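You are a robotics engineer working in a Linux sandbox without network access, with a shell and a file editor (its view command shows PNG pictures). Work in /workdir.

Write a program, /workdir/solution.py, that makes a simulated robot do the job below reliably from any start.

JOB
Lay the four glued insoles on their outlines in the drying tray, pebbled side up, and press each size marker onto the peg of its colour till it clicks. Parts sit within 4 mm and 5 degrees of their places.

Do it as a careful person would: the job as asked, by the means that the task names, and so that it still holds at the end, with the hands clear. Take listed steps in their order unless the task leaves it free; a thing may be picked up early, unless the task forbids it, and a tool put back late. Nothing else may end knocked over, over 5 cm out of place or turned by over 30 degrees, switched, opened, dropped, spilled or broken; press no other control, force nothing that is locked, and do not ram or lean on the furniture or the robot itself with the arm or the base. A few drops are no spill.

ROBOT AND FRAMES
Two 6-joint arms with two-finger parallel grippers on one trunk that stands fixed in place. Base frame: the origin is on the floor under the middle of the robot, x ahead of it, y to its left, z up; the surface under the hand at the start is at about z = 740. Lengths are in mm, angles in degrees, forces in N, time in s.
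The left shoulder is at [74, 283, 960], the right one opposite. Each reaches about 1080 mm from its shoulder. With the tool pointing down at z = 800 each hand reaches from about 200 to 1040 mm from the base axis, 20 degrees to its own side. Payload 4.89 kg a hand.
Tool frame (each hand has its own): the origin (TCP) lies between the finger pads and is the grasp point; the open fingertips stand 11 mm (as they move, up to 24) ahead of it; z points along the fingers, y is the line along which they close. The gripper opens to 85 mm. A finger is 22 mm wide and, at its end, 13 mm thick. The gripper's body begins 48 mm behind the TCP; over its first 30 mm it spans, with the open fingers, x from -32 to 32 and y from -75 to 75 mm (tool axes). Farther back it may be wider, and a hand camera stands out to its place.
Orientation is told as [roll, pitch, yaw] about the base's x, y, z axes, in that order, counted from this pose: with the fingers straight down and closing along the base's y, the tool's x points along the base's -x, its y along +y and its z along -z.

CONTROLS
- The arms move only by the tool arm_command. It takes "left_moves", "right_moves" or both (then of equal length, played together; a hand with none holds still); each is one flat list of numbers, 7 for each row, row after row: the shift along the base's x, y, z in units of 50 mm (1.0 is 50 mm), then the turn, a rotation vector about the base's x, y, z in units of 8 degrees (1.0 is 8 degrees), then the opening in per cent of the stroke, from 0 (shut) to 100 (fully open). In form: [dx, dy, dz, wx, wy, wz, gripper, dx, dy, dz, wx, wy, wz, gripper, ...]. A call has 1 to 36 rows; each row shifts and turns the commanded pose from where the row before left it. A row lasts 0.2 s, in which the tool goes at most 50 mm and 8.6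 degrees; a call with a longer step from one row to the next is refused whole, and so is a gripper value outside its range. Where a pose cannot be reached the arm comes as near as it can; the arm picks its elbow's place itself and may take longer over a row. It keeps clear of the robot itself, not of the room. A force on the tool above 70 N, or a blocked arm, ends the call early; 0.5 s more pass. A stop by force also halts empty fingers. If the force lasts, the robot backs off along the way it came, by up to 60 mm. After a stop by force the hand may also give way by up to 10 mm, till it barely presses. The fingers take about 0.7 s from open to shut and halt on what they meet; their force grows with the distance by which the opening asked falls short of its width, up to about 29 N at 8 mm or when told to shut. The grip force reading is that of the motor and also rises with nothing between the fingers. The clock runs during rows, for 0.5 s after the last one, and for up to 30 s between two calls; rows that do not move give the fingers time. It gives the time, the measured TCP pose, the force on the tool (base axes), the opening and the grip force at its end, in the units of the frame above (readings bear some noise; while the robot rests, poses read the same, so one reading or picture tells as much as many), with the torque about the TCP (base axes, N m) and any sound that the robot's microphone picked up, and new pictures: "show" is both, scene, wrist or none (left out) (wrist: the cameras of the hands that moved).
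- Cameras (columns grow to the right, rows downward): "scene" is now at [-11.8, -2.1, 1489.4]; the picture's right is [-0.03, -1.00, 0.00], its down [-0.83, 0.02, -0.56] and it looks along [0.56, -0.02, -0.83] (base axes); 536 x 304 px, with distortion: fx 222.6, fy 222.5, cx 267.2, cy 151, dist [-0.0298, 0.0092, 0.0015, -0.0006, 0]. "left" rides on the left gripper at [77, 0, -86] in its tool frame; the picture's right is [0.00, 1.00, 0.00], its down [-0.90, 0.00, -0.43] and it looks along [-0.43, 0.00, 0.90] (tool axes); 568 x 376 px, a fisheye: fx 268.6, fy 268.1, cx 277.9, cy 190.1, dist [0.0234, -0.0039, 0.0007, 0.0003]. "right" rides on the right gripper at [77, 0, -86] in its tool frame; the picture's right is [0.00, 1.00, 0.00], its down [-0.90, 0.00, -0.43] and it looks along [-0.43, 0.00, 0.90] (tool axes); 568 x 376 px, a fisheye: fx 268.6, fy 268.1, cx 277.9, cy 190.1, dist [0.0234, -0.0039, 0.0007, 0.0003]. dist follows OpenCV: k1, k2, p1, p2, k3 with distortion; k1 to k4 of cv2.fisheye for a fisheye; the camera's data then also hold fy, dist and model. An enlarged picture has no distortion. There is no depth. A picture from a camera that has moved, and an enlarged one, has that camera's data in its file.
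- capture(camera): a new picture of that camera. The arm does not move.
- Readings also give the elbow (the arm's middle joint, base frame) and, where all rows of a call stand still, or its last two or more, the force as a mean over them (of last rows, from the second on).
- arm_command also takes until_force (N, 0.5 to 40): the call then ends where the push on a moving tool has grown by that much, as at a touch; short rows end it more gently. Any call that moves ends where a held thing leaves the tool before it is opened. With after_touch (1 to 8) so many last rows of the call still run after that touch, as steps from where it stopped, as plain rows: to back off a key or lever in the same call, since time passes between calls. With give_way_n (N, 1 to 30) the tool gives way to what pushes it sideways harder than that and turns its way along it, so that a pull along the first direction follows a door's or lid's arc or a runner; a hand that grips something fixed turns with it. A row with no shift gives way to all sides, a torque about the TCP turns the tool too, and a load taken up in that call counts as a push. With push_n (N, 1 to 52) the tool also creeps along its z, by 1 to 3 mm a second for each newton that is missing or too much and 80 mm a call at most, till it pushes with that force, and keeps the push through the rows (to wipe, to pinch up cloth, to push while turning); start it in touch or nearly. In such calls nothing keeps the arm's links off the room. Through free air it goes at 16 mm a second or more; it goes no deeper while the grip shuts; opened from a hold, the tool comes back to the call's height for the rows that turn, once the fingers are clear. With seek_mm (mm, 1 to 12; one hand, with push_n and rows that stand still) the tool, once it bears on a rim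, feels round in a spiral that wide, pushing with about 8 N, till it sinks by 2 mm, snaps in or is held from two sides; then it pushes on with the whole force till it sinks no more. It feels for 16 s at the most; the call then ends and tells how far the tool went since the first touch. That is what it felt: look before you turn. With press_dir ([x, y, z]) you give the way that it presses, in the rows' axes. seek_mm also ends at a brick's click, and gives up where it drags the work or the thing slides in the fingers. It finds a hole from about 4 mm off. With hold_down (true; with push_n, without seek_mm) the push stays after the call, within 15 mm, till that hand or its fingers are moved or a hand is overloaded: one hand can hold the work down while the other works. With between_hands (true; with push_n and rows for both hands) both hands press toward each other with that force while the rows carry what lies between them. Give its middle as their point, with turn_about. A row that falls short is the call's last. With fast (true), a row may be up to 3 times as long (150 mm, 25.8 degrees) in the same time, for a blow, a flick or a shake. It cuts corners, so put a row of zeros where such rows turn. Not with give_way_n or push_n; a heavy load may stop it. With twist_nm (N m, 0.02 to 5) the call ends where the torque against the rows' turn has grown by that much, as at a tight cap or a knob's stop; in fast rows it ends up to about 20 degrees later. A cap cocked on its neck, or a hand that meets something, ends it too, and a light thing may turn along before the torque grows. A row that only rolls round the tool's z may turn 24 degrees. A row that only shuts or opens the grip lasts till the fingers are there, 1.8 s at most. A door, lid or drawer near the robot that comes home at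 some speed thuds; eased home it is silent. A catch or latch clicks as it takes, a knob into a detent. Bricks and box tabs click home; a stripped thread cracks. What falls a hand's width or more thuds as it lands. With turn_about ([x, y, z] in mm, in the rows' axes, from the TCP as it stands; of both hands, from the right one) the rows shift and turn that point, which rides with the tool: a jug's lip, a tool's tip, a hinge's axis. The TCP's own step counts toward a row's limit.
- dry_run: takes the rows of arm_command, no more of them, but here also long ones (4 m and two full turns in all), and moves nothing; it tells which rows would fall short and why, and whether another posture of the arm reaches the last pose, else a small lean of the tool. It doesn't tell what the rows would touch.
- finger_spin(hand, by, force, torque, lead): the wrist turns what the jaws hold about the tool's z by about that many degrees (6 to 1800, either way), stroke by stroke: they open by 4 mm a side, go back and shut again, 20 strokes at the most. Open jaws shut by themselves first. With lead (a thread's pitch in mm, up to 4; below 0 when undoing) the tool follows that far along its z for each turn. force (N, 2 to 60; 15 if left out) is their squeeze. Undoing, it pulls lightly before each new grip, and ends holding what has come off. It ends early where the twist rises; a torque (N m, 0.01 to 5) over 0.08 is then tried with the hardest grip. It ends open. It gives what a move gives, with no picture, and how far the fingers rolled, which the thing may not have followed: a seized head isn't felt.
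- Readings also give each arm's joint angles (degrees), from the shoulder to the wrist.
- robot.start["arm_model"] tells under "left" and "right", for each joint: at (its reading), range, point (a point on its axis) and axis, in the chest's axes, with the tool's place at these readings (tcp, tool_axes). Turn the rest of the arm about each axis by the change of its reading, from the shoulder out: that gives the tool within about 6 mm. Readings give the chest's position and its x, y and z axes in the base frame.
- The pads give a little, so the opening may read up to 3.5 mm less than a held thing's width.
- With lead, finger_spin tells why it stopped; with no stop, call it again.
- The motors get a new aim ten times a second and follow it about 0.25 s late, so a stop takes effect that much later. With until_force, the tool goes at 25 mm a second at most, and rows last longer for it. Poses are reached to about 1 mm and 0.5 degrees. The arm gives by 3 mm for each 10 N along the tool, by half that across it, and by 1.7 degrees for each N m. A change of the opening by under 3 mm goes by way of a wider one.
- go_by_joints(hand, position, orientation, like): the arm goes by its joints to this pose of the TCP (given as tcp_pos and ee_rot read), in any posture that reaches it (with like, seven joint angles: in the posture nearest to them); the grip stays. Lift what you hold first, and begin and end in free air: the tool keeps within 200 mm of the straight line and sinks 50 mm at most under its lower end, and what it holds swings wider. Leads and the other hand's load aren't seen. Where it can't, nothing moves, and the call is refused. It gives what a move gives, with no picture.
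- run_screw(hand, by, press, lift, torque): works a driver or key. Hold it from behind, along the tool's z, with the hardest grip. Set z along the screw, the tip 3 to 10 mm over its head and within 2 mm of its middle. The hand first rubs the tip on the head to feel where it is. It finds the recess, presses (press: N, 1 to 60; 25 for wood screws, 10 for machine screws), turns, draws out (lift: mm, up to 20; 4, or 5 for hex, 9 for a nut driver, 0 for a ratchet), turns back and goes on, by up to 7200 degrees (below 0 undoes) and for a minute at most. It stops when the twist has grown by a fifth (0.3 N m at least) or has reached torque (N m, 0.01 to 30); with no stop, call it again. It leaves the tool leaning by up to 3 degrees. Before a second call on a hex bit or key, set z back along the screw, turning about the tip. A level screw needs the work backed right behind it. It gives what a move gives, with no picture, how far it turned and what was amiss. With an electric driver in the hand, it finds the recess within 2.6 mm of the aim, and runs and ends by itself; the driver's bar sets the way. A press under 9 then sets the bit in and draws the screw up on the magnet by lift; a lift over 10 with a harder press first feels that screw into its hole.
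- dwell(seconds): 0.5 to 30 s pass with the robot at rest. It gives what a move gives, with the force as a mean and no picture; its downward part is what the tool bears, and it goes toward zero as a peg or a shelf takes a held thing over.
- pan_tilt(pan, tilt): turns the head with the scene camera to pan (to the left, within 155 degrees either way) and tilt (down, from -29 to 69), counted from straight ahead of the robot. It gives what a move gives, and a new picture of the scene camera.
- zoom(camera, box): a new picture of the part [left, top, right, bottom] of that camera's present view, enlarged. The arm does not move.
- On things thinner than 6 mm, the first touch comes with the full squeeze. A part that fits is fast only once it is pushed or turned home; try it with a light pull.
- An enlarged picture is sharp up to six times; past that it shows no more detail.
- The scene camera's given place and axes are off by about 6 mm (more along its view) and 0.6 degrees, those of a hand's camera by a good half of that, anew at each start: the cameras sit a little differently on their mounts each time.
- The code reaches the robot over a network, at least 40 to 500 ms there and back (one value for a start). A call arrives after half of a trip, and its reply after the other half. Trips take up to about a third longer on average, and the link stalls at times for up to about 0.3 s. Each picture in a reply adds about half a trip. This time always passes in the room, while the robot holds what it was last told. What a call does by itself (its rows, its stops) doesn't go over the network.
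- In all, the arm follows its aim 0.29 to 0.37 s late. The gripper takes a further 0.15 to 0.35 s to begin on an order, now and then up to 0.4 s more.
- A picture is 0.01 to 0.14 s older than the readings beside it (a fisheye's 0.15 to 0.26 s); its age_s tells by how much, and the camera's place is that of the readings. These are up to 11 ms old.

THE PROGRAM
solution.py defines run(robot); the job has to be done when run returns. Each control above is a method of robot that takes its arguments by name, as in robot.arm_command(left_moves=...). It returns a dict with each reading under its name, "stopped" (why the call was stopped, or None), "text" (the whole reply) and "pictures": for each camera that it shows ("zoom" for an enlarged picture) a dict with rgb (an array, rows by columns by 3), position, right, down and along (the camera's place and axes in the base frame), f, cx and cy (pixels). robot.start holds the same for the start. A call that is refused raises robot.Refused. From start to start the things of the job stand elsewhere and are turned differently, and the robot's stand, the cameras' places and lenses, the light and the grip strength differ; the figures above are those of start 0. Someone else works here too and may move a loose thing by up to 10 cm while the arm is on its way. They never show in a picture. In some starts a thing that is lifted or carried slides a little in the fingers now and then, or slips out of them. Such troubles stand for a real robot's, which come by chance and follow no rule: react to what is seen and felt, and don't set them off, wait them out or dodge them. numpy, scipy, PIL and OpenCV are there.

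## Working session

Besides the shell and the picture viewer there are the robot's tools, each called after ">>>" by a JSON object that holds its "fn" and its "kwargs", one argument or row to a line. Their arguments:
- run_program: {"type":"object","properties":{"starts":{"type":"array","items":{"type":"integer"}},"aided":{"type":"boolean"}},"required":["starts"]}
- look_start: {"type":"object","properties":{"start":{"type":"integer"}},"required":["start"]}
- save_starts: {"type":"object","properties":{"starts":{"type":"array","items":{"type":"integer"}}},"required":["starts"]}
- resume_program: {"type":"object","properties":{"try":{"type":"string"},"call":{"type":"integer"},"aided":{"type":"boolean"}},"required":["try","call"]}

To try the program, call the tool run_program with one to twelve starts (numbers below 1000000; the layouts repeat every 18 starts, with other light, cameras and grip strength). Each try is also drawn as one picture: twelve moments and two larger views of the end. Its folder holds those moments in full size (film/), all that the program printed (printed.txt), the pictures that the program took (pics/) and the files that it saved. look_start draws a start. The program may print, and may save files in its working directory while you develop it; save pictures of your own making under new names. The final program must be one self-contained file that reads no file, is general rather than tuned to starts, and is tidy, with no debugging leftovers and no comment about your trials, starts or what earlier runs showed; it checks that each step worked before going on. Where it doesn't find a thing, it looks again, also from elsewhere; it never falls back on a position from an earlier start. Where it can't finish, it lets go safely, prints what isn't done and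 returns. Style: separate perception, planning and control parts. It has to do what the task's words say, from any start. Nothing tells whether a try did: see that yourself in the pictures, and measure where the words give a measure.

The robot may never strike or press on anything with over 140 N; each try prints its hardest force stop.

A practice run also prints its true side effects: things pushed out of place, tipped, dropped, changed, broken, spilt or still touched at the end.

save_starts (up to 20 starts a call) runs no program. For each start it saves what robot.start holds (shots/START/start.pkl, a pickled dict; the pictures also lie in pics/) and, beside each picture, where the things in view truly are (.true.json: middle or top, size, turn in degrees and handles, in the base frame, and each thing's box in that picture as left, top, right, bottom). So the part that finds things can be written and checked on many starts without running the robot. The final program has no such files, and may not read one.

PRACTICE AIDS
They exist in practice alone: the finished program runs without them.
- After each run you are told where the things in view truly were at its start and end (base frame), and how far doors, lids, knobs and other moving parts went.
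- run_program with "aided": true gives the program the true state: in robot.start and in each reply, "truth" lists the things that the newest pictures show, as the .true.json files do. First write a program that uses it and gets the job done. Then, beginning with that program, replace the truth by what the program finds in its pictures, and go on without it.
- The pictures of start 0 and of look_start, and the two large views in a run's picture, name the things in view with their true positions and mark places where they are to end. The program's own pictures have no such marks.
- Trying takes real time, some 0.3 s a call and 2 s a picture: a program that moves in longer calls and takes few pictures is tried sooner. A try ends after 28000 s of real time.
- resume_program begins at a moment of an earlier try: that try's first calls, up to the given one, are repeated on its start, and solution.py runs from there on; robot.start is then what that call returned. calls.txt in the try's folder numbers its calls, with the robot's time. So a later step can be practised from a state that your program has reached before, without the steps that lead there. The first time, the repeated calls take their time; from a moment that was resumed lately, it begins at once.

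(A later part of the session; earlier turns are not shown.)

```bash
cd /workdir/dev; cat p0_head.py p1_perception.py
```

```text
"""Lay four glued insoles on their outlines in the drying tray, then click the size markers onto their pegs.

The order is the leaflet's: small insoles, large insoles, markers. Lengths are in mm, angles in degrees,
and poses are 4x4 frames in the robot's base axes.
"""
import heapq
from dataclasses import dataclass, field, replace
from functools import lru_cache
from itertools import chain, count, islice, product

import cv2
import numpy as np
from scipy import ndimage
from scipy.interpolate import CubicSpline
from scipy.optimize import least_squares
from scipy.spatial.transform import Rotation


class Setback(Exception):
    """A step did not work; the hand has to get clear, and the step may be tried again."""


# ======================================================================================================
# Geometry
# ======================================================================================================

X, Y, Z = np.eye(3)
inverse = np.linalg.inv
norm = np.linalg.norm


def unit(vector):
    return vector / norm(vector, axis=-1, keepdims=True)


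def wrapped(degrees):
    return (degrees + 180) % 360 - 180


def frame(position=(0, 0, 0), turn=(0, 0, 0)):
    """A pose from a position and a rotation vector."""
    pose = np.eye(4)
    pose[:3, :3] = Rotation.from_rotvec(np.radians(turn)).as_matrix()
    pose[:3, 3] = position
    return pose


def frame_of_axes(position, x, y, z):
    pose = frame(position)
    pose[:3, :3] = Rotation.from_matrix(np.column_stack([x, y, z])).as_matrix()
    return pose


def origin(pose):
    return pose[:3, 3]


def shifted(pose, offset):
    return frame(offset) @ pose


def at_height(pose, z):
    return shifted(pose, (z - pose[2, 3]) * Z)


def mapped(pose, points):
    return np.asarray(points, float) @ pose[:3, :3].T + origin(pose)


def lifted(points, z=0.0):
    """Points of a plane as points in space."""
    points = np.asarray(points, float)
    return np.concatenate([points, np.zeros(points.shape[:-1] + (1,)) + np.asarray(z)[..., None]], -1)


def heading(pose):
    return np.degrees(np.arctan2(pose[1, 0], pose[0, 0]))


def tilt(pose):
    return np.degrees(np.arccos(np.clip(pose[2, 2], -1, 1)))


def turn_between(start, end):
    return Rotation.from_matrix(end[:3, :3] @ start[:3, :3].T).as_rotvec(degrees=True)


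def blended(start, end, share):
    """The pose a share of the way from one pose to another."""
    turned = frame(turn=share * turn_between(start, end)) @ start
    return shifted(turned, origin(start) + share * (origin(end) - origin(start)) - origin(turned))


def is_near(first, second, distance, angle):
    return norm(origin(first) - origin(second)) <= distance and norm(turn_between(first, second)) <= angle


def rectangle(half_x, half_y, centre=(0, 0)):
    return np.array([[-1, -1], [1, -1], [1, 1], [-1, 1]]) * (half_x, half_y) + np.asarray(centre, float)


def circle(radius, centre=(0, 0), corners=48):
    angles = np.linspace(0, 2 * np.pi, corners, endpoint=False)
    return radius * np.column_stack([np.cos(angles), np.sin(angles)]) + centre


def grid(*axes):
    return np.stack(np.meshgrid(*axes, indexing="ij"), -1)


def box_surface(low, high, step):
    """Points on the faces of a box."""
    points = grid(*[np.linspace(a, b, int(np.ceil(abs(b - a) / step)) + 1) for a, b in zip(low, high)])
    return points[(np.isclose(points, low) | np.isclose(points, high)).any(-1)]


def fill(canvas, cells, value):
    """Paint a polygon given in the canvas's own (row, column) indices."""
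    cv2.fillPoly(canvas, [np.round(cells[:, ::-1] * 16).astype(np.int32)], value, shift=4)


# ======================================================================================================
# Shapes of the parts and of the hand
# ======================================================================================================

NOMINAL_TABLE_Z = 740.0

# Insole frame: the middle of its underside, y toward the toe. The knots outline the large left one.
INSOLE_KNOTS = [
    (2.6, -120.1), (12.2, -116.7), (20.1, -109.6), (24.9, -100.4), (27.7, -90.1), (27.9, -71.4),
    (26.2, -50.7), (24.0, -30.0), (24.7, -9.4), (28.7, 11.1), (36.0, 30.6), (40.8, 50.6),
    (41.1, 71.2), (38.5, 89.7), (34.6, 99.6), (29.7, 108.8), (21.8, 115.8), (12.5, 119.9),
    (2.4, 119.6), (-7.0, 115.8), (-15.7, 110.0), (-22.9, 102.1), (-28.9, 93.2), (-35.2, 79.9),
    (-40.4, 60.0), (-41.4, 39.4), (-40.0, 18.9), (-37.0, -1.6), (-34.5, -22.4), (-32.6, -43.2),
    (-31.5, -64.0), (-30.2, -84.8), (-28.0, -96.8), (-23.7, -106.5), (-16.9, -114.6), (-7.7, -119.4)]
INSOLE_PINS = [(-27.6, 103.6), (37.6, 103.6), (-45.9, 38.5), (42.9, 38.5), (-27.1, -110.0), (24.9, -110.0)]
INSOLE_EDGE_HEIGHT = 7.2
INSOLE_HEIGHT = 9.0

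# Tray frame: the middle of its floor, x from the yellow pair to the red pair, y toward the toes.
TRAY_HALF = (205.0, 145.0)
TRAY_FLOOR = 6.0
TRAY_RIM_TOP = 11.0
TRAY_RAIL_TOP = 7.0
TRAY_RAILS = (-78.0, 52.0)
TRAY_PIN_TOP = 21.0
TRAY_DOT_PITCH = 12.0
PEGS = {"yellow": (-104.1, -125.0), "red": (95.5, -125.0)}
PEG_DISC_RADIUS = 15.0
PEG_SEAT = 6.0
PEG_TOP = 20.0

# Board frame: the middle of its upper face. It looks the same from both ends, so its rails and dowels
# are listed for both.
BOARD_HALF = (205.0, 145.0)
BOARD_THICKNESS = 8.0
BOARD_RAILS = (-75.0, -55.0, 55.0, 75.0)
BOARD_DOWELS = list(product((-103.0, 103.0), (-125.0, 125.0)))
BOARD_RAIL_TOP = 12.0

# Marker frame: its middle, z toward the numbered end.
MARKER_RADIUS = 12.0
MARKER_HALF_HEIGHT = 11.0
MARKER_RIMS = np.vstack([lifted(circle(radius), z) for radius, z in ((12, -11), (12, 9.8), (10.9, 11))])


@dataclass(frozen=True)
class Insole:
    name: str
    colour: str
    scale: float
    mirror: int
    place: tuple

    @lru_cache
    def contour(self, corners=144):
        """Points round the edge and their outward normals."""
        knots = np.array(INSOLE_KNOTS + INSOLE_KNOTS[:1])
        spline = CubicSpline(np.linspace(0, 1, len(knots)), knots, bc_type="periodic")
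        steps = np.arange(corners) / corners
        flip = np.array([self.mirror, 1])
        return spline(steps) * self.scale * flip, unit(spline(steps, 1)[:, ::-1] * (1, -1)) * flip

    def outline(self, margin=0.0):
        points, normals = self.contour()
        return points + margin * normals

    def pins(self):
        return np.array(INSOLE_PINS) * self.scale * (self.mirror, 1) + self.place

    def seat(self, tray):
        """Its pose when it lies on the rails over its outline."""
        return tray @ frame((*self.place, TRAY_RAIL_TOP))

    def body(self):
        return np.vstack([lifted(self.outline(), z) for z in (0, INSOLE_HEIGHT)])


INSOLES = (
    Insole("small right insole", "yellow", 0.868, -1, (-58.8, -3.0)),
    Insole("small left insole", "yellow", 0.868, 1, (-149.2, -3.0)),
    Insole("large left insole", "red", 1.0, 1, (44.9, 13.0)),
    Insole("large right insole", "red", 1.0, -1, (146.1, 13.0)))


@dataclass(frozen=True)
class Marker:
    name: str
    colour: str

    def seat(self, tray):
        """Its pose when it is clicked on to its peg."""
        return tray @ frame((*PEGS[self.colour], PEG_SEAT + MARKER_HALF_HEIGHT))

    def body(self):
        return MARKER_RIMS


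MARKERS = (Marker("yellow marker", "yellow"), Marker("red marker", "red"))


STROKE = 85.0
FINGER_HALF_WIDTH = 11.0
FINGER_THICKNESS = 13.0
FINGERS_DOWN = frame(turn=180 * Y)
CAMERA_IN_TOOL = np.array([77.0, 0.0, -86.0])
HAND_BODY = np.vstack([
    box_surface((-20, -75, -48), (20, 75, -14), 10),
    box_surface((-40, -75, -150), (40, 75, -48), 15),
    box_surface((50, -35, -120), (105, 35, -68), 15),
    box_surface((-65, -65, -300), (65, 65, -150), 25)])


def tip_reach(opening):
    """How far the fingertips stand ahead of the TCP."""
    return float(np.interp(opening, (0, 24, 40, 52, 62, 72, 85), (23.9, 24.0, 22.5, 20.6, 18.5, 15.5, 10.9)))


def finger_points(opening, step=3.0):
    tip = tip_reach(opening)
    points = box_surface((-FINGER_HALF_WIDTH, opening / 2, tip - 38),
                         (FINGER_HALF_WIDTH, opening / 2 + FINGER_THICKNESS, tip), step)
    return [points, points * (1, -1, 1)]


def gripper_blocks(opening):
    """Convex pieces that cover what a hand camera sees of its own gripper."""
    knuckle = box_surface((-13, opening / 2 - 2, -50), (13, opening / 2 + 30, tip_reach(opening) - 39), 10)
    link = box_surface((-16, 34, -70), (16, 72, -36), 10)
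    palm = box_surface((-30, -45, -75), (30, 45, -63), 10)
    return finger_points(opening, 8) + [part * (1, side, 1) for part in (knuckle, link) for side in (1, -1)] + [palm]
# ======================================================================================================
# Perception
# ======================================================================================================

# Surface colours as log(red / green) and log(blue / green), counted from the grey of the tray's floor.
COLOURS = {"grey": (0.0, 0.0), "blue": (-0.20, 0.13), "green": (-0.16, -0.11), "wood": (0.18, -0.25),
           "yellow": (0.18, -0.80), "red": (0.80, -0.12)}
LABEL = {name: index for index, name in enumerate(COLOURS)}
UNSEEN = len(COLOURS)
NEUTRAL_CAST, COOL_CAST, WARM_CAST = np.array([(0.03, -0.08), (-0.05, 0.03), (0.11, -0.19)])


@dataclass
class CameraFix:
    """What has been learnt of a camera: how it sits on its mount, and its colour cast."""
    mount: np.ndarray = field(default_factory=frame)
    cast: np.ndarray = field(default_factory=NEUTRAL_CAST.copy)
    calibrated: bool = False


class View:
    """A picture with its camera's geometry."""

    def __init__(self, picture, fix):
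        self.picture = picture
        self.rgb = np.asarray(picture["rgb"], np.float32)
        self.cast = fix.cast
        self.stated = frame_of_axes(picture["position"], picture["right"], picture["down"], picture["along"])
        self.pose = self.stated @ fix.mount
        self.clear = np.ones(self.rgb.shape[:2], np.uint8)
        if picture.get("model") == "fisheye":
            rows, columns = np.indices(self.clear.shape)
            self.clear[np.hypot(columns - picture["cx"], rows - picture["cy"]) > 1.1 * picture["f"]] = 0

    def project(self, points, camera=None):
        """The pixels (column, row) at which points appear."""
        camera = self.pose if camera is None else camera
        local = (np.asarray(points, float) - origin(camera)) @ camera[:3, :3]
        picture, model = self.picture, self.picture.get("model")
        if model == "fisheye":
            k = picture["dist"]
            off_axis = np.hypot(local[..., 0], local[..., 1]) + 1e-9
            angle = np.arctan2(off_axis, local[..., 2])
            spread = angle * np.polyval([k[3], k[2], k[1], k[0], 1], angle ** 2) / off_axis
            x, y = local[..., 0] * spread, local[..., 1] * spread
        else:
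            depth = np.maximum(local[..., 2], 1.0)
            x, y = local[..., 0] / depth, local[..., 1] / depth
            if model == "radial":
                k1, k2, p1, p2, k3 = picture["dist"]
                r2 = x * x + y * y
                spread = np.polyval([k3, k2, k1, 1], r2)
                x, y = (x * spread + 2 * p1 * x * y + p2 * (r2 + 2 * x * x),
                        y * spread + p1 * (r2 + 2 * y * y) + 2 * p2 * x * y)
        return np.stack([picture["f"] * x + picture["cx"], picture.get("fy", picture["f"]) * y + picture["cy"]], -1)

    def pixel_size(self, point):
        return norm(point - origin(self.pose), axis=-1) / self.picture["f"]

    def hide(self, points):
        """Leave out of all later searches whatever a convex body covers."""
        hull = cv2.convexHull(np.clip(self.project(points), -5000, 5000).astype(np.float32))[:, 0]
        fill(self.clear, hull[:, ::-1], 0)

    def sample(self, points):
        """The colours at a two-dimensional array of points, and which of them are in sight."""
        pixels = np.clip(self.project(points), -1e4, 1e4).astype(np.float32)
        rgb = cv2.remap(self.rgb, pixels, None, cv2.INTER_LINEAR, borderMode=cv2.BORDER_REPLICATE)
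        return rgb, cv2.remap(self.clear, pixels, None, cv2.INTER_NEAREST) > 0

    def chroma(self, rgb):
        logs = np.log(rgb + 8)
        return logs[..., [0, 2]] - logs[..., [1]] - self.cast

    def classify(self, rgb, seen=True):
        chroma = self.chroma(rgb)
        labels = np.argmin([np.square(chroma - colour).sum(-1) for colour in COLOURS.values()], axis=0)
        return np.where(seen & (rgb.max(-1) > 30), labels, UNSEEN)

    def labels(self, points):
        return self.classify(*self.sample(points))

    def box_round(self, points):
        """The part of this view, as [left, top, right, bottom], that holds the points."""
        pixels = self.project(points).reshape(-1, 2)
        size = np.array(self.clear.shape[::-1])
        low = np.clip(pixels.min(0), 0, size - 40)
        return [int(value) for value in (*low, *np.clip(pixels.max(0), low + 40, size))]


def refined(guess, misfit, slack, noise):
    """The pose near a guess with the least misfit; slack tells how far each of its six values may stray."""
    def pose_of(values):
        return guess @ frame(values[:3] * slack[:3], values[3:] * slack[3:])

    def residuals(values):
        errors = misfit(pose_of(values)) / noise
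        return np.concatenate([np.sign(errors) * np.sqrt(4 * np.log1p(errors ** 2 / 4)), values])

    slack = np.asarray(slack, float)
    return pose_of(least_squares(residuals, np.full(6, 1e-3), method="lm", x_scale=1.0, max_nfev=200, ftol=1e-5).x)


# ---- Flat colour patterns ----------------------------------------------------------------------------

@dataclass
class Pattern:
    """Regions as (polygons, the colours expected in them), later ones on top, and colours that may hide them."""
    regions: list
    covers: tuple = ()

    def radius(self):
        return max(norm(polygon, axis=1).max() for polygons, _ in self.regions for polygon in polygons)

    def votes(self, labels):
        return [np.float32([(name not in self.covers) * (1 if name in expected else -1) for name in COLOURS] + [0])[labels]
                for _, expected in self.regions]

    def masks(self, yaw, cell, half):
        canvas = np.full((2 * half + 1,) * 2, -1, np.int16)
        for index, (polygons, _) in enumerate(self.regions):
            for polygon in polygons:
                fill(canvas, mapped(frame(turn=yaw * Z), lifted(polygon))[:, :2] / cell + half, index)
        return [np.float32(canvas == index) for index in range(len(self.regions))]


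def all_but(*names):
    return [name for name in COLOURS if name not in names]


TRAY_PATTERN = Pattern(
    [([rectangle(TRAY_HALF[0] + 16, TRAY_HALF[1] + 16)], all_but("grey")), ([rectangle(*TRAY_HALF)], ["grey"])]
    + [([circle(PEG_DISC_RADIUS, peg)] + [each.outline(1) + each.place for each in INSOLES if each.colour == colour],
        [colour]) for colour, peg in PEGS.items()], covers=("blue",))
BOARD_PATTERN = Pattern([([rectangle(BOARD_HALF[0] + 20, BOARD_HALF[1] + 20)], all_but("wood")),
< truncated lines 387-456 >
...ussian_filter(light, 3.2) - ndimage.gaussian_filter(light, 1.3)
    smooth = cv2.GaussianBlur(rgb, (0, 0), 1.5)
    on_floor = ndimage.binary_erosion(seen & (norm(view.chroma(smooth), axis=-1) < 0.2), iterations=3)
    dots, spots = [], []
    for dot in tray_dots():
        low = (dot - corner).astype(int) - 5
        window = darkness[low[0]:low[0] + 11, low[1]:low[1] + 11]
        peak = np.array(np.unravel_index(np.argmax(window), window.shape))
        row, column = low + peak
        if peak.min() == 0 or peak.max() == 10 or window.max() < 0.03 or not on_floor[row, column]:
            continue
        d = darkness[row - 1:row + 2, column - 1:column + 2]
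        cross = (d[2, 2] + d[0, 0] - d[2, 0] - d[0, 2]) / 4
        bend = np.array([[d[2, 1] + d[0, 1] - 2 * d[1, 1], cross], [cross, d[1, 2] + d[1, 0] - 2 * d[1, 1]]])
        sharpest, flattest = np.linalg.eigvalsh(bend)
        if flattest < 0.4 * sharpest:
            dots.append(dot)
            spots.append(corner + (row, column) - np.linalg.solve(bend, [d[2, 1] - d[0, 1], d[1, 2] - d[1, 0]]) / 2)
    return lifted(np.reshape(dots, (-1, 2))), view.project(mapped(tray, lifted(np.reshape(spots, (-1, 2)))))


@dataclass
class TraySighting:
    view: View
    dots: np.ndarray
    pixels: np.ndarray

    def misfit(self, tray, camera=None):
        return (self.view.project(mapped(tray, self.dots), camera) - self.pixels).ravel()

    def level_pose(self, guess):
        return refined(guess, self.misfit, (50, 50, 0, 0, 0, 10), 0.3)


def sight_dots(view, rough):
    """Lock on to the floor's dots, from the middle of those in sight outward."""
    pose = rough
    for radius in (80, 160, 500, 500):
        dots, pixels = spot_dots(view, pose)
        if len(dots) < 25:
            return None
        distance = norm(dots - np.median(dots, axis=0), axis=1)
        inner = distance <= max(radius, np.sort(distance)[20])
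        pose = refined(pose, TraySighting(view, dots[inner], pixels[inner]).misfit, (5, 5, 4, 0.5, 0.5, 1), 0.4)
    errors = norm(TraySighting(view, dots, pixels).misfit(pose).reshape(-1, 2), axis=1)
    good = errors < 0.7
    return TraySighting(view, dots[good], pixels[good]) if good.sum() >= max(25, 0.6 * len(dots)) else None


def tray_agreement(view, pose):
    return match_pattern(view, TRAY_PATTERN, origin(pose), 0, [heading(pose)], 2.5)[0].agreement


def confirm_tray(view, pose):
    """The tray's exact pose and its sighting, if it stands where it is expected; else None."""
    sighting = sight_dots(view, pose) if tray_agreement(view, pose) > 0.52 else None
    exact = sighting and sighting.level_pose(pose)
    return (exact, sighting) if sighting and is_near(exact, pose, 3.5, 1) else None


def find_tray(view, last):
    """The tray's exact pose and its sighting, or None. The dots fix it but for whole steps, which the colours tell."""
    for search in (match_near, match_round):
        rough = search(view, TRAY_PATTERN, last)
        starts = [rough.pose @ frame(lifted(step) * TRAY_DOT_PITCH) for step in product((0, 0.5), repeat=2)]
        for start in starts if rough.agreement > 0.5 else []:
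            sighting = sight_dots(view, start)
            if sighting:
                locked = sighting.level_pose(start)
                poses = [locked @ frame(lifted(step) * TRAY_DOT_PITCH) for step in product((-1, 0, 1), repeat=2)]
                scores = np.array([tray_agreement(view, pose) for pose in poses])
                second, best = np.argsort(scores)[-2:]
                if scores[best] > max(scores[second] + 0.05, 0.58):
                    return confirm_tray(view, poses[best])
                break
    return None


def find_board(view, last):
    for search in (match_near, match_round):
        match = search(view, BOARD_PATTERN, last)
        if match.agreement > 0.75 and match.in_sight > 0.35:
            return match.pose
    return None


def floor_cast(view, tray):
    """A camera's colour cast, read off the tray's grey floor."""
    rgb, seen = view.sample(mapped(tray, lifted(tray_dots()))[None])
    chroma = view.chroma(rgb[seen & (rgb.max(-1) > 45)])
    grey = np.zeros(2)
    for radius in (0.28, 0.18):
        near = chroma[norm(chroma - grey, axis=1) < radius]
        grey = np.median(near, axis=0) if len(near) > 15 else grey
    return view.cast + grey


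def find_tray_and_board(view, centre, span):
    """Rough poses of both anywhere in a view, which takes on the colour cast of the tray's floor; or None."""
    for view.cast in (view.cast, COOL_CAST, WARM_CAST):
        tray = match_anywhere(view, TRAY_PATTERN, centre + TRAY_FLOOR * Z, span)
        if tray.agreement > 0.45:
            view.cast = floor_cast(view, tray.pose)
            board = match_anywhere(view, BOARD_PATTERN, centre + BOARD_THICKNESS * Z, span)
            if board.agreement > 0.5:
                return tray.pose, board.pose
    return None


def solve_mount(sightings, tray):
    """How a hand camera sits on its mount, from sightings of the resting tray: (mount, tray, misfit)."""
    def poses(values):
        return frame(values[:3], values[3:6]), tray @ frame(values[6:9], values[9] * Z)

    def residuals(values):
        mount, pose = poses(values)
        return [s.misfit(pose, s.view.stated @ mount) for s in sightings]

    slack = np.array([10, 10, 10, 1, 1, 1, 100, 100, 0.001, 100])
    values = least_squares(lambda v: np.concatenate(residuals(v) + [v / slack]),
                           np.zeros(10), loss="soft_l1", f_scale=0.5).x
    return *poses(values), max(np.median(np.abs(errors)) for errors in residuals(values))


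# ---- Insoles -----------------------------------------------------------------------------------------

@dataclass
class InsoleFit:
    pose: np.ndarray
    support: float


def insole_silhouette(view, insole, pose):
    """The insole's edge as the camera sees it: the lower edge where the side faces it, else the upper."""
    points, normals = insole.contour()
    camera = mapped(inverse(pose), origin(view.pose))
    facing = ((camera[:2] - points) * normals).sum(1) > 0
    return lifted(points, np.where(facing, 0.0, INSOLE_EDGE_HEIGHT)), lifted(normals)


def blue_edges(view, points, normals, reach):
    """Where blue ends along each normal: (offsets, whether an edge was found, whether it is in sight)."""
    step = 0.25
    offsets = np.arange(-reach - 2, reach + 2 + step / 2, step)
    rgb, seen = view.sample(points[:, None] + normals[:, None] * offsets[:, None])
    chroma = view.chroma(rgb)
    blue = ndimage.gaussian_filter1d(np.clip(chroma[..., 1] - chroma[..., 0], -0.3, 0.36), 2, axis=1)
    fall = -np.gradient(blue, axis=1)[:, 7:-7]
    inside, outside = blue[:, :-14], blue[:, 14:]
    usable = seen[:, :-14] & seen[:, 7:-7] & seen[:, 14:]
    strength = np.where(usable & (inside > 0.17) & (outside < 0.2) & (inside - outside > 0.13), fall, 0)
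    best = np.argmax(strength * np.exp(-0.5 * (offsets[7:-7] / reach) ** 2), axis=1)
    weights = np.maximum(fall, 0) * (np.abs(np.arange(fall.shape[1]) - best[:, None]) <= 4) + 1e-9
    found = strength[np.arange(len(best)), best] > 0.005
    return weights @ offsets[7:-7] / weights.sum(1), found, usable[:, usable.shape[1] // 2]


def fit_insole(views, insole, guess, slack, reaches=(8, 4, 2.5, 2)):
    """Fit the insole's edge to one or more views. Support is the share of its visible edge that fits."""
    def edge_misfit(view, pose, reach):
        local, normals = insole_silhouette(view, insole, pose)
        points, normals = mapped(pose, local), normals @ pose[:3, :3].T
        offsets, found, in_sight = blue_edges(view, points, normals, reach)
        pixels = view.project(points + normals * offsets[:, None])[found]
        along = view.project(points + np.cross(pose[:3, 2], normals)) - view.project(points)
        across = (unit(along[:, ::-1] * (1, -1)) * view.pixel_size(points)[:, None])[found]
        return (lambda p: ((view.project(mapped(p, local[found])) - pixels) * across).sum(1)), in_sight.sum()

    pose = guess
    for reach in reaches:
        misfits, visible = zip(*[edge_misfit(view, pose, reach) for view in views])
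        pose = refined(guess, lambda p: np.concatenate([misfit(p) for misfit in misfits]), slack, max(reach / 4, 0.5))
    support = min((np.abs(misfit(pose)) < 0.9).sum() / max(total, 50) for misfit, total in zip(misfits, visible))
    return InsoleFit(pose, min(support, 1.0))


LYING_SLACK = (15, 15, 6, 3, 5, 8)
FLAT_SLACK = (5, 5, 0, 0, 0, 4)
PINCHED_SLACK = (1.5, 3, 0, 0, 0, 2)
SLIPPED_SLACK = (1.5, 8, 4, 8, 1.5, 4)


def lying_insole(views, insole, guess, levels):
    """An insole's pose from views from two sides; one that lies level at a known height is put there."""
    free = fit_insole(views, insole, guess, LYING_SLACK)
    level = min(levels, key=lambda z: abs(z - free.pose[2, 3]))
    if tilt(free.pose) > 4 or abs(level - free.pose[2, 3]) > 2.5:
        return free
    flat = fit_insole(views, insole, frame((*origin(free.pose)[:2], level), heading(free.pose) * Z), FLAT_SLACK, (3, 2))
    return flat if flat.support > free.support - 0.08 else free


def held_insole(view, insole, expected):
    """The pose of an insole in the fingers, where it may have slid."""
    firm = fit_insole([view], insole, expected, PINCHED_SLACK)
    if firm.support > 0.93 and is_near(firm.pose, expected, 1.5, 1):
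        return firm
    slipped = fit_insole([view], insole, expected, SLIPPED_SLACK, (12, 8, 4, 2.5, 2))
    return slipped if slipped.support > firm.support - 0.02 else firm


def find_insole(view, insole, centre, span, table_z):
    """Search an area for one insole by its size and handedness."""
    level = np.array([*centre[:2], table_z + 27])
    matches = match_pattern(view, insole_pattern(insole), level, span, np.arange(0, 360, 5), 4.0, wanted=4)
    fits = [fit_insole([view], insole, shifted(match.pose, -INSOLE_EDGE_HEIGHT * Z), LYING_SLACK)
            for match in matches if match.agreement > 0.3 and match.in_sight > 0.6]
    fits = [fit for fit in fits if -6 < fit.pose[2, 3] - table_z < 42]
    return max(fits, key=lambda fit: fit.support, default=None)


def is_seated(insole, pose, tray):
    relative = inverse(insole.seat(tray)) @ pose
    highest = mapped(relative, lifted(insole.outline()))[:, 2].max()
    return norm(relative[:2, 3]) < 3 and abs(heading(relative)) < 3 and highest < 4


# ---- Markers -----------------------------------------------------------------------------------------

def marker_spots(view, colour, centre, span):
    """Marker-sized patches of a colour within span of a centre, the likeliest first."""
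    cell = 2.0
    points = lifted(grid(*[np.arange(-half - 40, half + 41, cell) for half in np.broadcast_to(span, 2)])) + centre
    patch = np.float32(view.labels(points) == LABEL[colour])
    radius = norm(grid(*[np.arange(-17, 18) * cell] * 2), axis=-1)
    core, ring = [cv2.filter2D(patch, -1, np.float32(mask / mask.sum()))
                  for mask in (radius <= 14, (radius >= 26) & (radius <= 34))]
    score = ndimage.gaussian_filter(core - 1.5 * ring, 1)
    peaks = (score == ndimage.maximum_filter(score, 11)) & (score > 0.3)
    return list(points[peaks][np.argsort(-score[peaks])])


SILHOUETTE_WAYS = circle(1, corners=32)


class MarkerSighting:
    """A marker's silhouette in an enlarged picture, as its extent in many directions."""

    def __init__(self, view, colour, near):
        self.view = view
        self.scale = view.pixel_size(near)
        labels = view.classify(cv2.GaussianBlur(view.rgb, (0, 0), 1.2))
        self.ink = np.uint8((labels != LABEL[colour]) & (labels != UNSEEN))
        solid = cv2.morphologyEx(np.uint8(labels == LABEL[colour]), cv2.MORPH_CLOSE, self._disc(1.0))
        solid = cv2.morphologyEx(np.uint8(ndimage.binary_fill_holes(solid)), cv2.MORPH_OPEN, self._disc(0.8))
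        total, pieces, stats, middles = cv2.connectedComponentsWithStats(solid)
        sized = [i for i in range(1, total) if 300 < stats[i, cv2.CC_STAT_AREA] * self.scale ** 2 < 1500]
        self.found = bool(sized)
        if self.found:
            piece = min(sized, key=lambda i: norm(middles[i] - view.project(near)))
            hull = cv2.convexHull(np.argwhere(pieces == piece)[:, ::-1].astype(np.float32))[:, 0]
            self.extent = (hull @ SILHOUETTE_WAYS.T).max(0)

    def _disc(self, radius):
        return cv2.getStructuringElement(cv2.MORPH_ELLIPSE, (2 * int(radius / self.scale) + 1,) * 2)

    def misfit(self, pose, shape=MARKER_RIMS):
        return ((self.view.project(mapped(pose, shape)) @ SILHOUETTE_WAYS.T).max(0) - self.extent) * self.scale

    def lettering(self, pose):
        """Evidence that the number is on the pose's upper end (above zero) or on its lower end (below)."""
        facing = unit(origin(self.view.pose) - origin(pose)) @ pose[:3, 2]
        face = np.array([lifted(circle(radius), np.sign(facing) * MARKER_HALF_HEIGHT) for radius in range(3, 9)])
        pixels = self.view.project(mapped(pose, face)).astype(np.float32)
        ink = cv2.remap(self.ink, pixels, None, cv2.INTER_NEAREST).mean()
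        return np.sign(facing) * max(abs(facing) - 0.15, 0) * np.clip(ink - 0.1, -0.1, 0.1)


def marker_misfit(sightings, pose):
    return np.concatenate([sighting.misfit(pose) for sighting in sightings])


def fit_marker(sightings, guess, slack):
    """A marker's pose near a guess, and its misfit."""
    pose = refined(guess, lambda p: marker_misfit(sightings, p), slack, 0.4)
    return pose, max(np.percentile(np.abs(sighting.misfit(pose)), 70) for sighting in sightings)


def resolve_marker(sightings, near):
    """A marker's pose from views from several sides, however it lies, and its misfit."""
    slack = (40, 40, 40, 60, 60, 0)
    centred = origin(refined(frame(near), lambda p: marker_misfit(sightings, p), (40, 40, 40, 0, 0, 0), 5.0))
    leans = [(0, 0, 0)] + [angle * way for angle in (45, 90) for way in lifted(circle(1, corners=6))]
    fits = [fit_marker(sightings, frame(centred, lean), slack)[0] for lean in leans]
    pose = min(fits, key=lambda p: np.abs(marker_misfit(sightings, p)).sum())
    if sum(sighting.lettering(pose) for sighting in sightings) < 0:
        pose = pose @ frame(turn=180 * X)
    pose, misfit = fit_marker(sightings, pose, slack)
    if tilt(pose) < 7:
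        return fit_marker(sightings, frame(origin(pose)), (5, 5, 5, 0, 0, 0))
    level = unit(np.cross(Z, pose[:3, 2]) + 1e-6 * Y)
    return frame_of_axes(origin(pose), np.cross(level, pose[:3, 2]), level, pose[:3, 2]), misfit


def shows_mounted(view, marker, tray):
    """Whether an enlarged picture shows a marker down on the disc round its peg."""
    seat = marker.seat(tray)
    shape = np.vstack([MARKER_RIMS, lifted(circle(PEG_DISC_RADIUS), -PEG_SEAT - MARKER_HALF_HEIGHT)])
    sighting = MarkerSighting(view, marker.colour, origin(seat))
    return sighting.found and np.percentile(np.abs(sighting.misfit(seat, shape)), 85) < 1.8
```

```bash
cd /workdir/dev; sed -n 125,215p p1_perception.py; cat p2_planning.py
```

```text
def all_but(*names):
    return [name for name in COLOURS if name not in names]


TRAY_PATTERN = Pattern(
    [([rectangle(TRAY_HALF[0] + 16, TRAY_HALF[1] + 16)], all_but("grey")), ([rectangle(*TRAY_HALF)], ["grey"])]
    + [([circle(PEG_DISC_RADIUS, peg)] + [each.outline(1) + each.place for each in INSOLES if each.colour == colour],
        [colour]) for colour, peg in PEGS.items()], covers=("blue",))
BOARD_PATTERN = Pattern([([rectangle(BOARD_HALF[0] + 20, BOARD_HALF[1] + 20)], all_but("wood")),
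                         ([rectangle(*BOARD_HALF)], ["wood"])], covers=("blue",))


def insole_pattern(insole):
    return Pattern([([insole.outline(9)], all_but("blue")), ([insole.outline()], ["blue"])])


@dataclass
class Match:
    pose: np.ndarray
    agreement: float
    in_sight: float


def match_pattern(view, pattern, centre, span, yaws, cell, wanted=1):
    """The best level poses for a pattern within span (x, y) of a centre, each at a place of its own."""
    half = int(pattern.radius() / cell) + 1
    steps = np.ceil(np.broadcast_to(span, 2) / cell).astype(int)
    labels = view.labels(lifted(grid(*[np.arange(-n - half, n + half + 1) * cell for n in steps])) + centre)
    votes = pattern.votes(labels)
    scores = np.array([sum(cv2.matchTemplate(vote, mask, cv2.TM_CCORR)
                           for vote, mask in zip(votes, pattern.masks(yaw, cell, half))) for yaw in yaws])
    matches, apart = [], int(25 / cell)
    for _ in range(wanted):
        turn, row, column = np.unravel_index(np.argmax(scores), scores.shape)
        covered = sum(pattern.masks(yaws[turn], cell, half)) > 0
        seen = votes[0][row:row + 2 * half + 1, column:column + 2 * half + 1][covered] != 0
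        pose = frame(centre + lifted(((row, column) - steps) * cell), yaws[turn] * Z)
        matches.append(Match(pose, scores[turn, row, column] / max(seen.sum(), 1), seen.mean()))
        alike = np.abs(wrapped(np.asarray(yaws) - yaws[turn])) < 45
        scores[alike, max(row - apart, 0):row + apart + 1, max(column - apart, 0):column + apart + 1] = -1e9
    return matches


def match_near(view, pattern, guess):
    """A pattern's pose, where it is known to within a finger's width."""
    rough = match_pattern(view, pattern, origin(guess), 21, heading(guess) + np.arange(-4, 4.1, 2), 3.0)[0].pose
    return match_pattern(view, pattern, origin(rough), 4.5, heading(rough) + np.arange(-1.5, 1.6, 0.5), 1.5)[0]


def match_round(view, pattern, guess):
    """A pattern's pose, where someone may have pushed it aside."""
    yaws = heading(guess) + np.arange(-48, 49, 4)
    return match_near(view, pattern, match_pattern(view, pattern, origin(guess), 130, yaws, 6.0)[0].pose)


def match_anywhere(view, pattern, centre, span):
    return match_near(view, pattern, match_pattern(view, pattern, centre, span, np.arange(0, 360, 4), 6.0)[0].pose)


# ---- Tray and board ----------------------------------------------------------------------------------

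@lru_cache
def tray_dots():
    """The dots of the tray's floor that stand well clear of everything else."""
    dots = grid(np.arange(-16, 17), np.arange(-11, 12)).reshape(-1, 2) * TRAY_DOT_PITCH
    keep_off = [insole.outline(5) + insole.place for insole in INSOLES]
    keep_off += [circle(PEG_DISC_RADIUS + 4, peg) for peg in PEGS.values()]
    keep_off += [circle(8, pin) for insole in INSOLES for pin in insole.pins()]
    keep_off += [rectangle(TRAY_HALF[0], 7, (0, y)) for y in TRAY_RAILS]
    return np.array([dot for dot in dots
                     if all(cv2.pointPolygonTest(np.float32(area), tuple(dot), False) < 0 for area in keep_off)])


def spot_dots(view, tray):
    """Pair the floor's dots with the dark spots seen next to where they should be: (dots, pixels)."""
    corner = -np.array(TRAY_HALF)
    rgb, seen = view.sample(mapped(tray, lifted(grid(*[np.arange(-half, half + 1) for half in TRAY_HALF]))))
    light = np.log(rgb.mean(-1) + 8)
    darkness = ndimage.gaussian_filter(light, 3.2) - ndimage.gaussian_filter(light, 1.3)
    smooth = cv2.GaussianBlur(rgb, (0, 0), 1.5)
    on_floor = ndimage.binary_erosion(seen & (norm(view.chroma(smooth), axis=-1) < 0.2), iterations=3)
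    dots, spots = [], []
    for dot in tray_dots():
        low = (dot - corner).astype(int) - 5
        window = darkness[low[0]:low[0] + 11, low[1]:low[1] + 11]
        peak = np.array(np.unravel_index(np.argmax(window), window.shape))
        row, column = low + peak
        if peak.min() == 0 or peak.max() == 10 or window.max() < 0.03 or not on_floor[row, column]:
            continue
# ======================================================================================================
# Planning
# ======================================================================================================

@dataclass
class Workplace:
    """Where everything was last seen, and which parts are in their places."""
    table_z: float = NOMINAL_TABLE_Z
    tray: np.ndarray = None
    board: np.ndarray = None
    loose: dict = field(default_factory=dict)
    done: set = field(default_factory=set)

    def pose_of(self, part):
        return part.seat(self.tray) if part in self.done else self.loose.get(part)

    def move_board(self, board):
        """Take a new pose for the board; the loose parts keep their places beside it."""
        change = board @ inverse(self.board)
        self.board, self.loose = board, {part: change @ pose for part, pose in self.loose.items()}

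    def insole_levels(self):
        return [self.table_z + z for z in (0, TRAY_FLOOR + TRAY_RAIL_TOP, BOARD_THICKNESS + BOARD_RAIL_TOP)]

    def prisms(self, without):
        """Everything on the table but one part, each as the corners of its top."""
        half_x, half_y = TRAY_HALF
        tray = [(rectangle(*TRAY_HALF), 0)]
        tray += [(rectangle(half_x, 2, (0, side * (half_y - 2))), TRAY_RIM_TOP - TRAY_FLOOR) for side in (1, -1)]
        tray += [(rectangle(2, half_y, (side * (half_x - 2), 0)), TRAY_RIM_TOP - TRAY_FLOOR) for side in (1, -1)]
        tray += [(rectangle(half_x, 2, (0, y)), TRAY_RAIL_TOP) for y in TRAY_RAILS]
        tray += [(circle(2.5, pin), TRAY_PIN_TOP) for insole in INSOLES for pin in insole.pins()]
        tray += [(circle(5, peg), PEG_TOP) for peg in PEGS.values()]
        board = [(rectangle(*BOARD_HALF), 0)]
        board += [(rectangle(BOARD_HALF[0], 5, (0, y)), BOARD_RAIL_TOP) for y in BOARD_RAILS]
        board += [(circle(4, dowel), BOARD_RAIL_TOP) for dowel in BOARD_DOWELS]
        for pose, shapes in ((self.tray, tray), (self.board, board)):
            yield from (mapped(pose, lifted(polygon, top)) for polygon, top in shapes)
        for part in INSOLES + MARKERS:
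            if part != without and self.pose_of(part) is not None:
                points = mapped(self.pose_of(part), part.body())
                yield lifted(cv2.convexHull(np.float32(points[:, :2]))[:, 0], points[:, 2].max() + 4)


class Relief:
    """The height of everything on the table, to tell how much room the hand has."""
    MARGINS = ((5, 0.0), (3, 0.5), (2, 2.0), (1, 5.0))

    def __init__(self, place, without):
        prisms = sorted(place.prisms(without), key=lambda prism: prism[:, 2].max())
        corners = np.vstack(prisms)[:, :2]
        self.corner = corners.min(0) - 300
        height = np.full((np.ptp(corners, axis=0) + 600).astype(int), place.table_z, np.float32)
        for prism in prisms:
            fill(height, prism[:, :2] - self.corner, prism[:, 2].max())
        # The leaflet stands behind the work, so the hand keeps over a slope there.
        behind = np.arange(len(height)) + self.corner[0] - corners[:, 0].max() - 10
        height = np.maximum(height, np.float32(place.table_z + np.minimum(1.5 * behind, 280))[:, None])
        self.grown = [cv2.dilate(height, cv2.getStructuringElement(cv2.MORPH_ELLIPSE, (2 * margin + 1,) * 2))
                      + margin * 0.75 for margin, _ in self.MARGINS]

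    def crowding(self, tool, width, opening):
        """A cost for the hand at a pose with its fingers between two openings; infinite where it would touch."""
        points = mapped(tool, hand_points(round(width), round(opening)))
        rows, columns = np.clip(np.round(points[:, :2] - self.corner), 0, np.array(self.grown[0].shape) - 1).astype(int).T
        return next((cost for grown, (_, cost) in zip(self.grown, self.MARGINS)
                     if (points[:, 2] >= grown[rows, columns]).all()), np.inf)


@lru_cache
def hand_points(width, opening):
    return np.vstack(finger_points(width, 2.5) + finger_points(opening, 2.5) + [HAND_BODY])


# ---- Arms --------------------------------------------------------------------------------------------

def tool_pose(position, yaw, lean=(0, 0, 0)):
    return frame(position, lean) @ frame(turn=yaw * Z) @ FINGERS_DOWN


def lean_and_yaw(tool):
    axis = np.cross(-Z, tool[:3, 2])
    lean = axis / max(norm(axis), 1e-9) * np.degrees(np.arctan2(norm(axis), -tool[2, 2]))
    return lean, heading(frame(turn=-lean) @ tool @ FINGERS_DOWN)


class Arm:
    """What an arm reaches, and by which way."""
    SIDE_OFFSET, WRIST_LINK, WRIST_TO_TCP = 134.0, 100.0, 242.0
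    STRETCH = (130.0, 230.0, 770.0, 803.0)
    ROLL_LIMIT = 166.0

    def __init__(self, name, start):
        self.name = name
        self.base = np.add(start["chest position"], start["arm_model"][name]["point"][0])
        self.side = np.sign(self.base[1])

    def azimuth(self, point):
        """The direction of the arm's plane when its wrist is over a point."""
        x, y = (point - self.base)[:2]
        return np.degrees(np.arctan2(y, x) + self.side * np.arcsin(min(self.SIDE_OFFSET / np.hypot(x, y), 1)))

    def wrist(self, tool):
        return origin(tool) - self.WRIST_TO_TCP * tool[:3, 2]

    def strain(self, tool):
        """A cost for how near a pose is to the arm's limits; infinite beyond them."""
        wrist, angle = self.wrist(tool), np.radians(self.azimuth(self.wrist(tool)))
        across = np.array([-np.sin(angle), np.cos(angle), 0])
        link = unit(np.cross(tool[:3, 2], across))
        forearm_end = wrist - self.WRIST_LINK * link
        stretch = norm(np.cross(forearm_end - self.base, across))
        roll = abs(np.degrees(np.arctan2(tool[:3, 1] @ link, tool[:3, 1] @ np.cross(link, tool[:3, 2]))))
        cramped = norm((wrist - self.base)[:2]) < self.SIDE_OFFSET + 25 or forearm_end[2] < NOMINAL_TABLE_Z + 120
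        if cramped or roll > self.ROLL_LIMIT:
            return np.inf
        return roll / 360 + np.interp(stretch, self.STRETCH, (3, 0, 0, 3), left=np.inf, right=np.inf)

    def viewpoint(self, target, yaw, distance, lean=(0, 0, 0)):
        """A pose with the fingers aimed at a target from a distance, leaning further where reach needs it."""
        outward = np.cross(-Z, unit(lifted((target - self.base)[:2])))
        poses = [(abs(extra) / 10, tool_pose(target, yaw, lean + extra * outward) @ frame(-distance * Z))
                 for extra in range(-32, 33, 8)]
        cost, pose = min(((cost + self.strain(pose), pose) for cost, pose in poses), key=lambda pair: pair[0])
        return pose if np.isfinite(cost) else None

    def unwound(self, tool):
        """The tool's lean, and its yaw counted so that the last joint stays inside its range."""
        (lean, yaw), azimuth = lean_and_yaw(tool), self.azimuth(self.wrist(tool))
        return np.append(lean, azimuth + wrapped(yaw - azimuth))

    def sweep(self, start, end, step, pivot=(0, 0, 0)):
        """Legs of poses, each eased in and out, that carry a point of the tool straight to its new place."""
        first, last = [np.append(mapped(tool, pivot), self.unwound(tool)) for tool in (start, end)]
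        turn = norm((last - first)[3:6]) + abs((last - first)[6])
        rows = 1.5 * max(norm((last - first)[:3]) / step + turn * norm(pivot) / 57 / step, turn / min(8.0, step / 4))
        legs = int(rows // 30) + 1
        times = np.linspace(0, 1, int(rows / legs) + 4)[1:]
        for leg in range(legs):
            values = first + np.outer((leg + times ** 2 * (3 - 2 * times)) / legs, last - first)
            yield [tool_pose(v[:3], v[6], v[3:6]) @ frame(-np.asarray(pivot)) for v in values]

    def rest_pose(self):
        position = self.base + (370, self.side * 210, 90)
        return tool_pose(position, self.azimuth(position))


# ---- Grasps and transfers ----------------------------------------------------------------------------

@dataclass
class Grasp:
    """The tool's pose in a part's frame, the width that it shuts on, and its opening on the way in."""
    tool: np.ndarray
    width: float
    opening: float


@dataclass
class Transfer:
    """A grasp, the tool's pose for taking the part, and the part's pose at the end."""
    grasp: Grasp
    pick: np.ndarray
    arm: Arm = None
    goal: np.ndarray = None
    to_seat: bool = True

    @property
    def place(self):
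        return self.goal @ self.grasp.tool


RELEASE_GAP = 8.0


def pinch_at(contact, yaw, lean, width, depth):
    """The tool's pose, leaning about the line of closing, with the fingertips a depth beyond a point."""
    return tool_pose(contact, yaw) @ frame(turn=lean * Y) @ frame((depth - tip_reach(width)) * Z)


def waist_pinch(insole, station):
    """How flat pads come to rest on an insole's edges round a station: (width, middle, turn)."""
    def pinch(turn):
        pads = frame((0, station, 0), turn * Z)
        edge = mapped(inverse(pads), lifted(insole.contour(1440)[0]))
        across = edge[np.abs(edge[:, 1]) < FINGER_HALF_WIDTH, 0]
        return np.ptp(across), mapped(pads, (across.max() + across.min()) / 2 * X), turn

    return min(map(pinch, np.arange(-15, 15.1, 0.5)), key=lambda result: result[0])


@lru_cache
def insole_grasps(insole):
    """Grasps with their costs, all by the edges and so clear of the glue."""
    grasps = []
    for station in (-31, -21, -43, -55, -67):
        width, middle, turn = waist_pinch(insole, station * insole.scale)
        for yaw, lean, depth, gap in product((90, -90), (0, 8, -8, 15, -15), (3, 1.5, 0, -2), (16, 8)):
            cost = abs(station + 31) / 12 + (yaw < 0) / 2 + abs(lean) / 10 + (3 - depth) * 0.6 + (16 - gap) / 4
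            grasps.append((cost, Grasp(pinch_at(middle, yaw + turn, lean, width, depth), width, width + gap)))
    return grasps


@lru_cache
def marker_grasps(upright):
    """Grasps with their costs. A marker that is not upright has its y level, and the fingers close along it."""
    width = 2 * MARKER_RADIUS
    if upright:
        choices = product(range(0, 360, 15), (0, 8, -8, 16, -16), (7, 4, 0, -3), (0,), (18, 8))
    else:
        choices = product((0, 180), range(-180, 180, 10), (7, 5, 3), (0, 4, -4), (18, 8))
    return [((abs(lean) / 10 if upright else 0) + (7 - depth) * 0.3 + abs(offset) / 10 + (18 - gap) / 5,
             Grasp(pinch_at(offset * Z, yaw, lean, width, depth), width, width + gap))
            for yaw, lean, depth, offset, gap in choices]


def leaning_cost(tool):
    lean = norm(lean_and_yaw(tool)[0])
    return (lean / 35) ** 2 if lean < 62 else np.inf


def cheapest_first(options, *stages):
    """Complete (cost, option) pairs stage by stage; a stage gives the ways to go on and their added costs."""
    order = count()
    queue = sorted((cost, next(order), 0, option) for cost, option in options)
    while queue:
        cost, _, level, option = heapq.heappop(queue)
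        if level == len(stages):
            yield option
            continue
        for extra, successor in stages[level](option):
            if np.isfinite(extra):
                heapq.heappush(queue, (cost + extra, next(order), level + 1, successor))


def transfers(arms, relief, pose, grasps, *choose_goal):
    """The ways to take a part from its pose to a goal, the best first. Arms and grasps come with costs."""
    def pick(grasp):
        tool = pose @ grasp.tool
        yield leaning_cost(tool), Transfer(grasp, tool)

    def room_at_pick(plan):
        yield relief.crowding(plan.pick, plan.grasp.width, plan.grasp.opening), plan

    def choose_arm(plan):
        return ((cost + arm.strain(plan.pick), replace(plan, arm=arm)) for cost, arm in arms)

    def reach_at_place(plan):
        spin = abs(plan.arm.unwound(plan.place)[3] - plan.arm.unwound(plan.pick)[3])
        yield plan.arm.strain(plan.place) + spin / 120, plan

    def room_at_place(plan):
        yield relief.crowding(plan.place, plan.grasp.width, plan.grasp.width + RELEASE_GAP), plan

    return cheapest_first(grasps, pick, room_at_pick, choose_arm, *choose_goal, reach_at_place, room_at_place)


def insole_transfers(arms, place, insole):
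    return transfers(arms, Relief(place, insole), place.loose[insole], insole_grasps(insole),
                     lambda plan: [(0, replace(plan, goal=insole.seat(place.tray)))])


def marker_transfers(arms, place, marker):
    """Ways on to the peg for an upright marker; then ways to stand it on the empty board for a new grasp."""
    def on_peg(plan):
        closing = np.degrees(np.arctan2(plan.grasp.tool[1, 1], plan.grasp.tool[0, 1]))
        for end, askew in product((0, 180), (0, 20, -20)):
            yield abs(askew) / 15, replace(plan, goal=marker.seat(place.tray) @ frame(turn=(end + askew - closing) * Z))

    def tipped(plan):
        """Let go a little tipped, it falls upright; held by its lower end, it is first laid on its side."""
        lean = lean_and_yaw(plan.grasp.tool)[0]
        for tip in (0, 10, 20, 28) if norm(lean) < 105 else (90,):
            goal = frame(turn=-tip * lean / max(norm(lean), 1e-9))
            yield min(tip / 16, 4) ** 2 + leaning_cost(goal @ plan.grasp.tool), replace(plan, goal=goal, to_seat=False)

    def on_board(plan):
        foot = mapped(plan.goal, MARKER_RIMS)[:, 2].min()
        spots = sorted(range(-150, 151, 75), key=lambda x: norm(mapped(place.board, x * X) - origin(place.tray)))
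        for (rank, x), yaw in product(enumerate(spots), range(0, 360, 45)):
            yield rank / 4, replace(plan, goal=place.board @ frame((x, 0, -foot), yaw * Z) @ plan.goal)

    pose, relief = place.loose[marker], Relief(place, marker)
    upright = tilt(pose) < 1
    direct = transfers(arms, relief, pose, marker_grasps(upright), on_peg) if upright else []
    return chain(islice(direct, 8), transfers(arms, relief, pose, marker_grasps(upright), tipped, on_board))


def marker_route(place, start):
    """Points from a marker's place to the lane between the pegs, away from the table's edge and round the glue."""
    route = []
    x, y, _ = mapped(inverse(place.board), start)
    if abs(x) < BOARD_HALF[0] and abs(y) > 100:
        route.append(mapped(place.board, (x, np.copysign(100, y), 0)))
    x, y, _ = mapped(inverse(place.tray), route[0] if route else start)
    lane, side = PEGS["red"][1], np.copysign(TRAY_HALF[0] + 25, x)
    if y > lane and (abs(x) > TRAY_HALF[0] or y > TRAY_HALF[1]):
        corners = [(side, y)] if abs(x) < abs(side) else []
        route += list(mapped(place.tray, lifted(corners + [(side, lane)])))
    return route + [mapped(place.tray, (-8, lane, 0))]
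```

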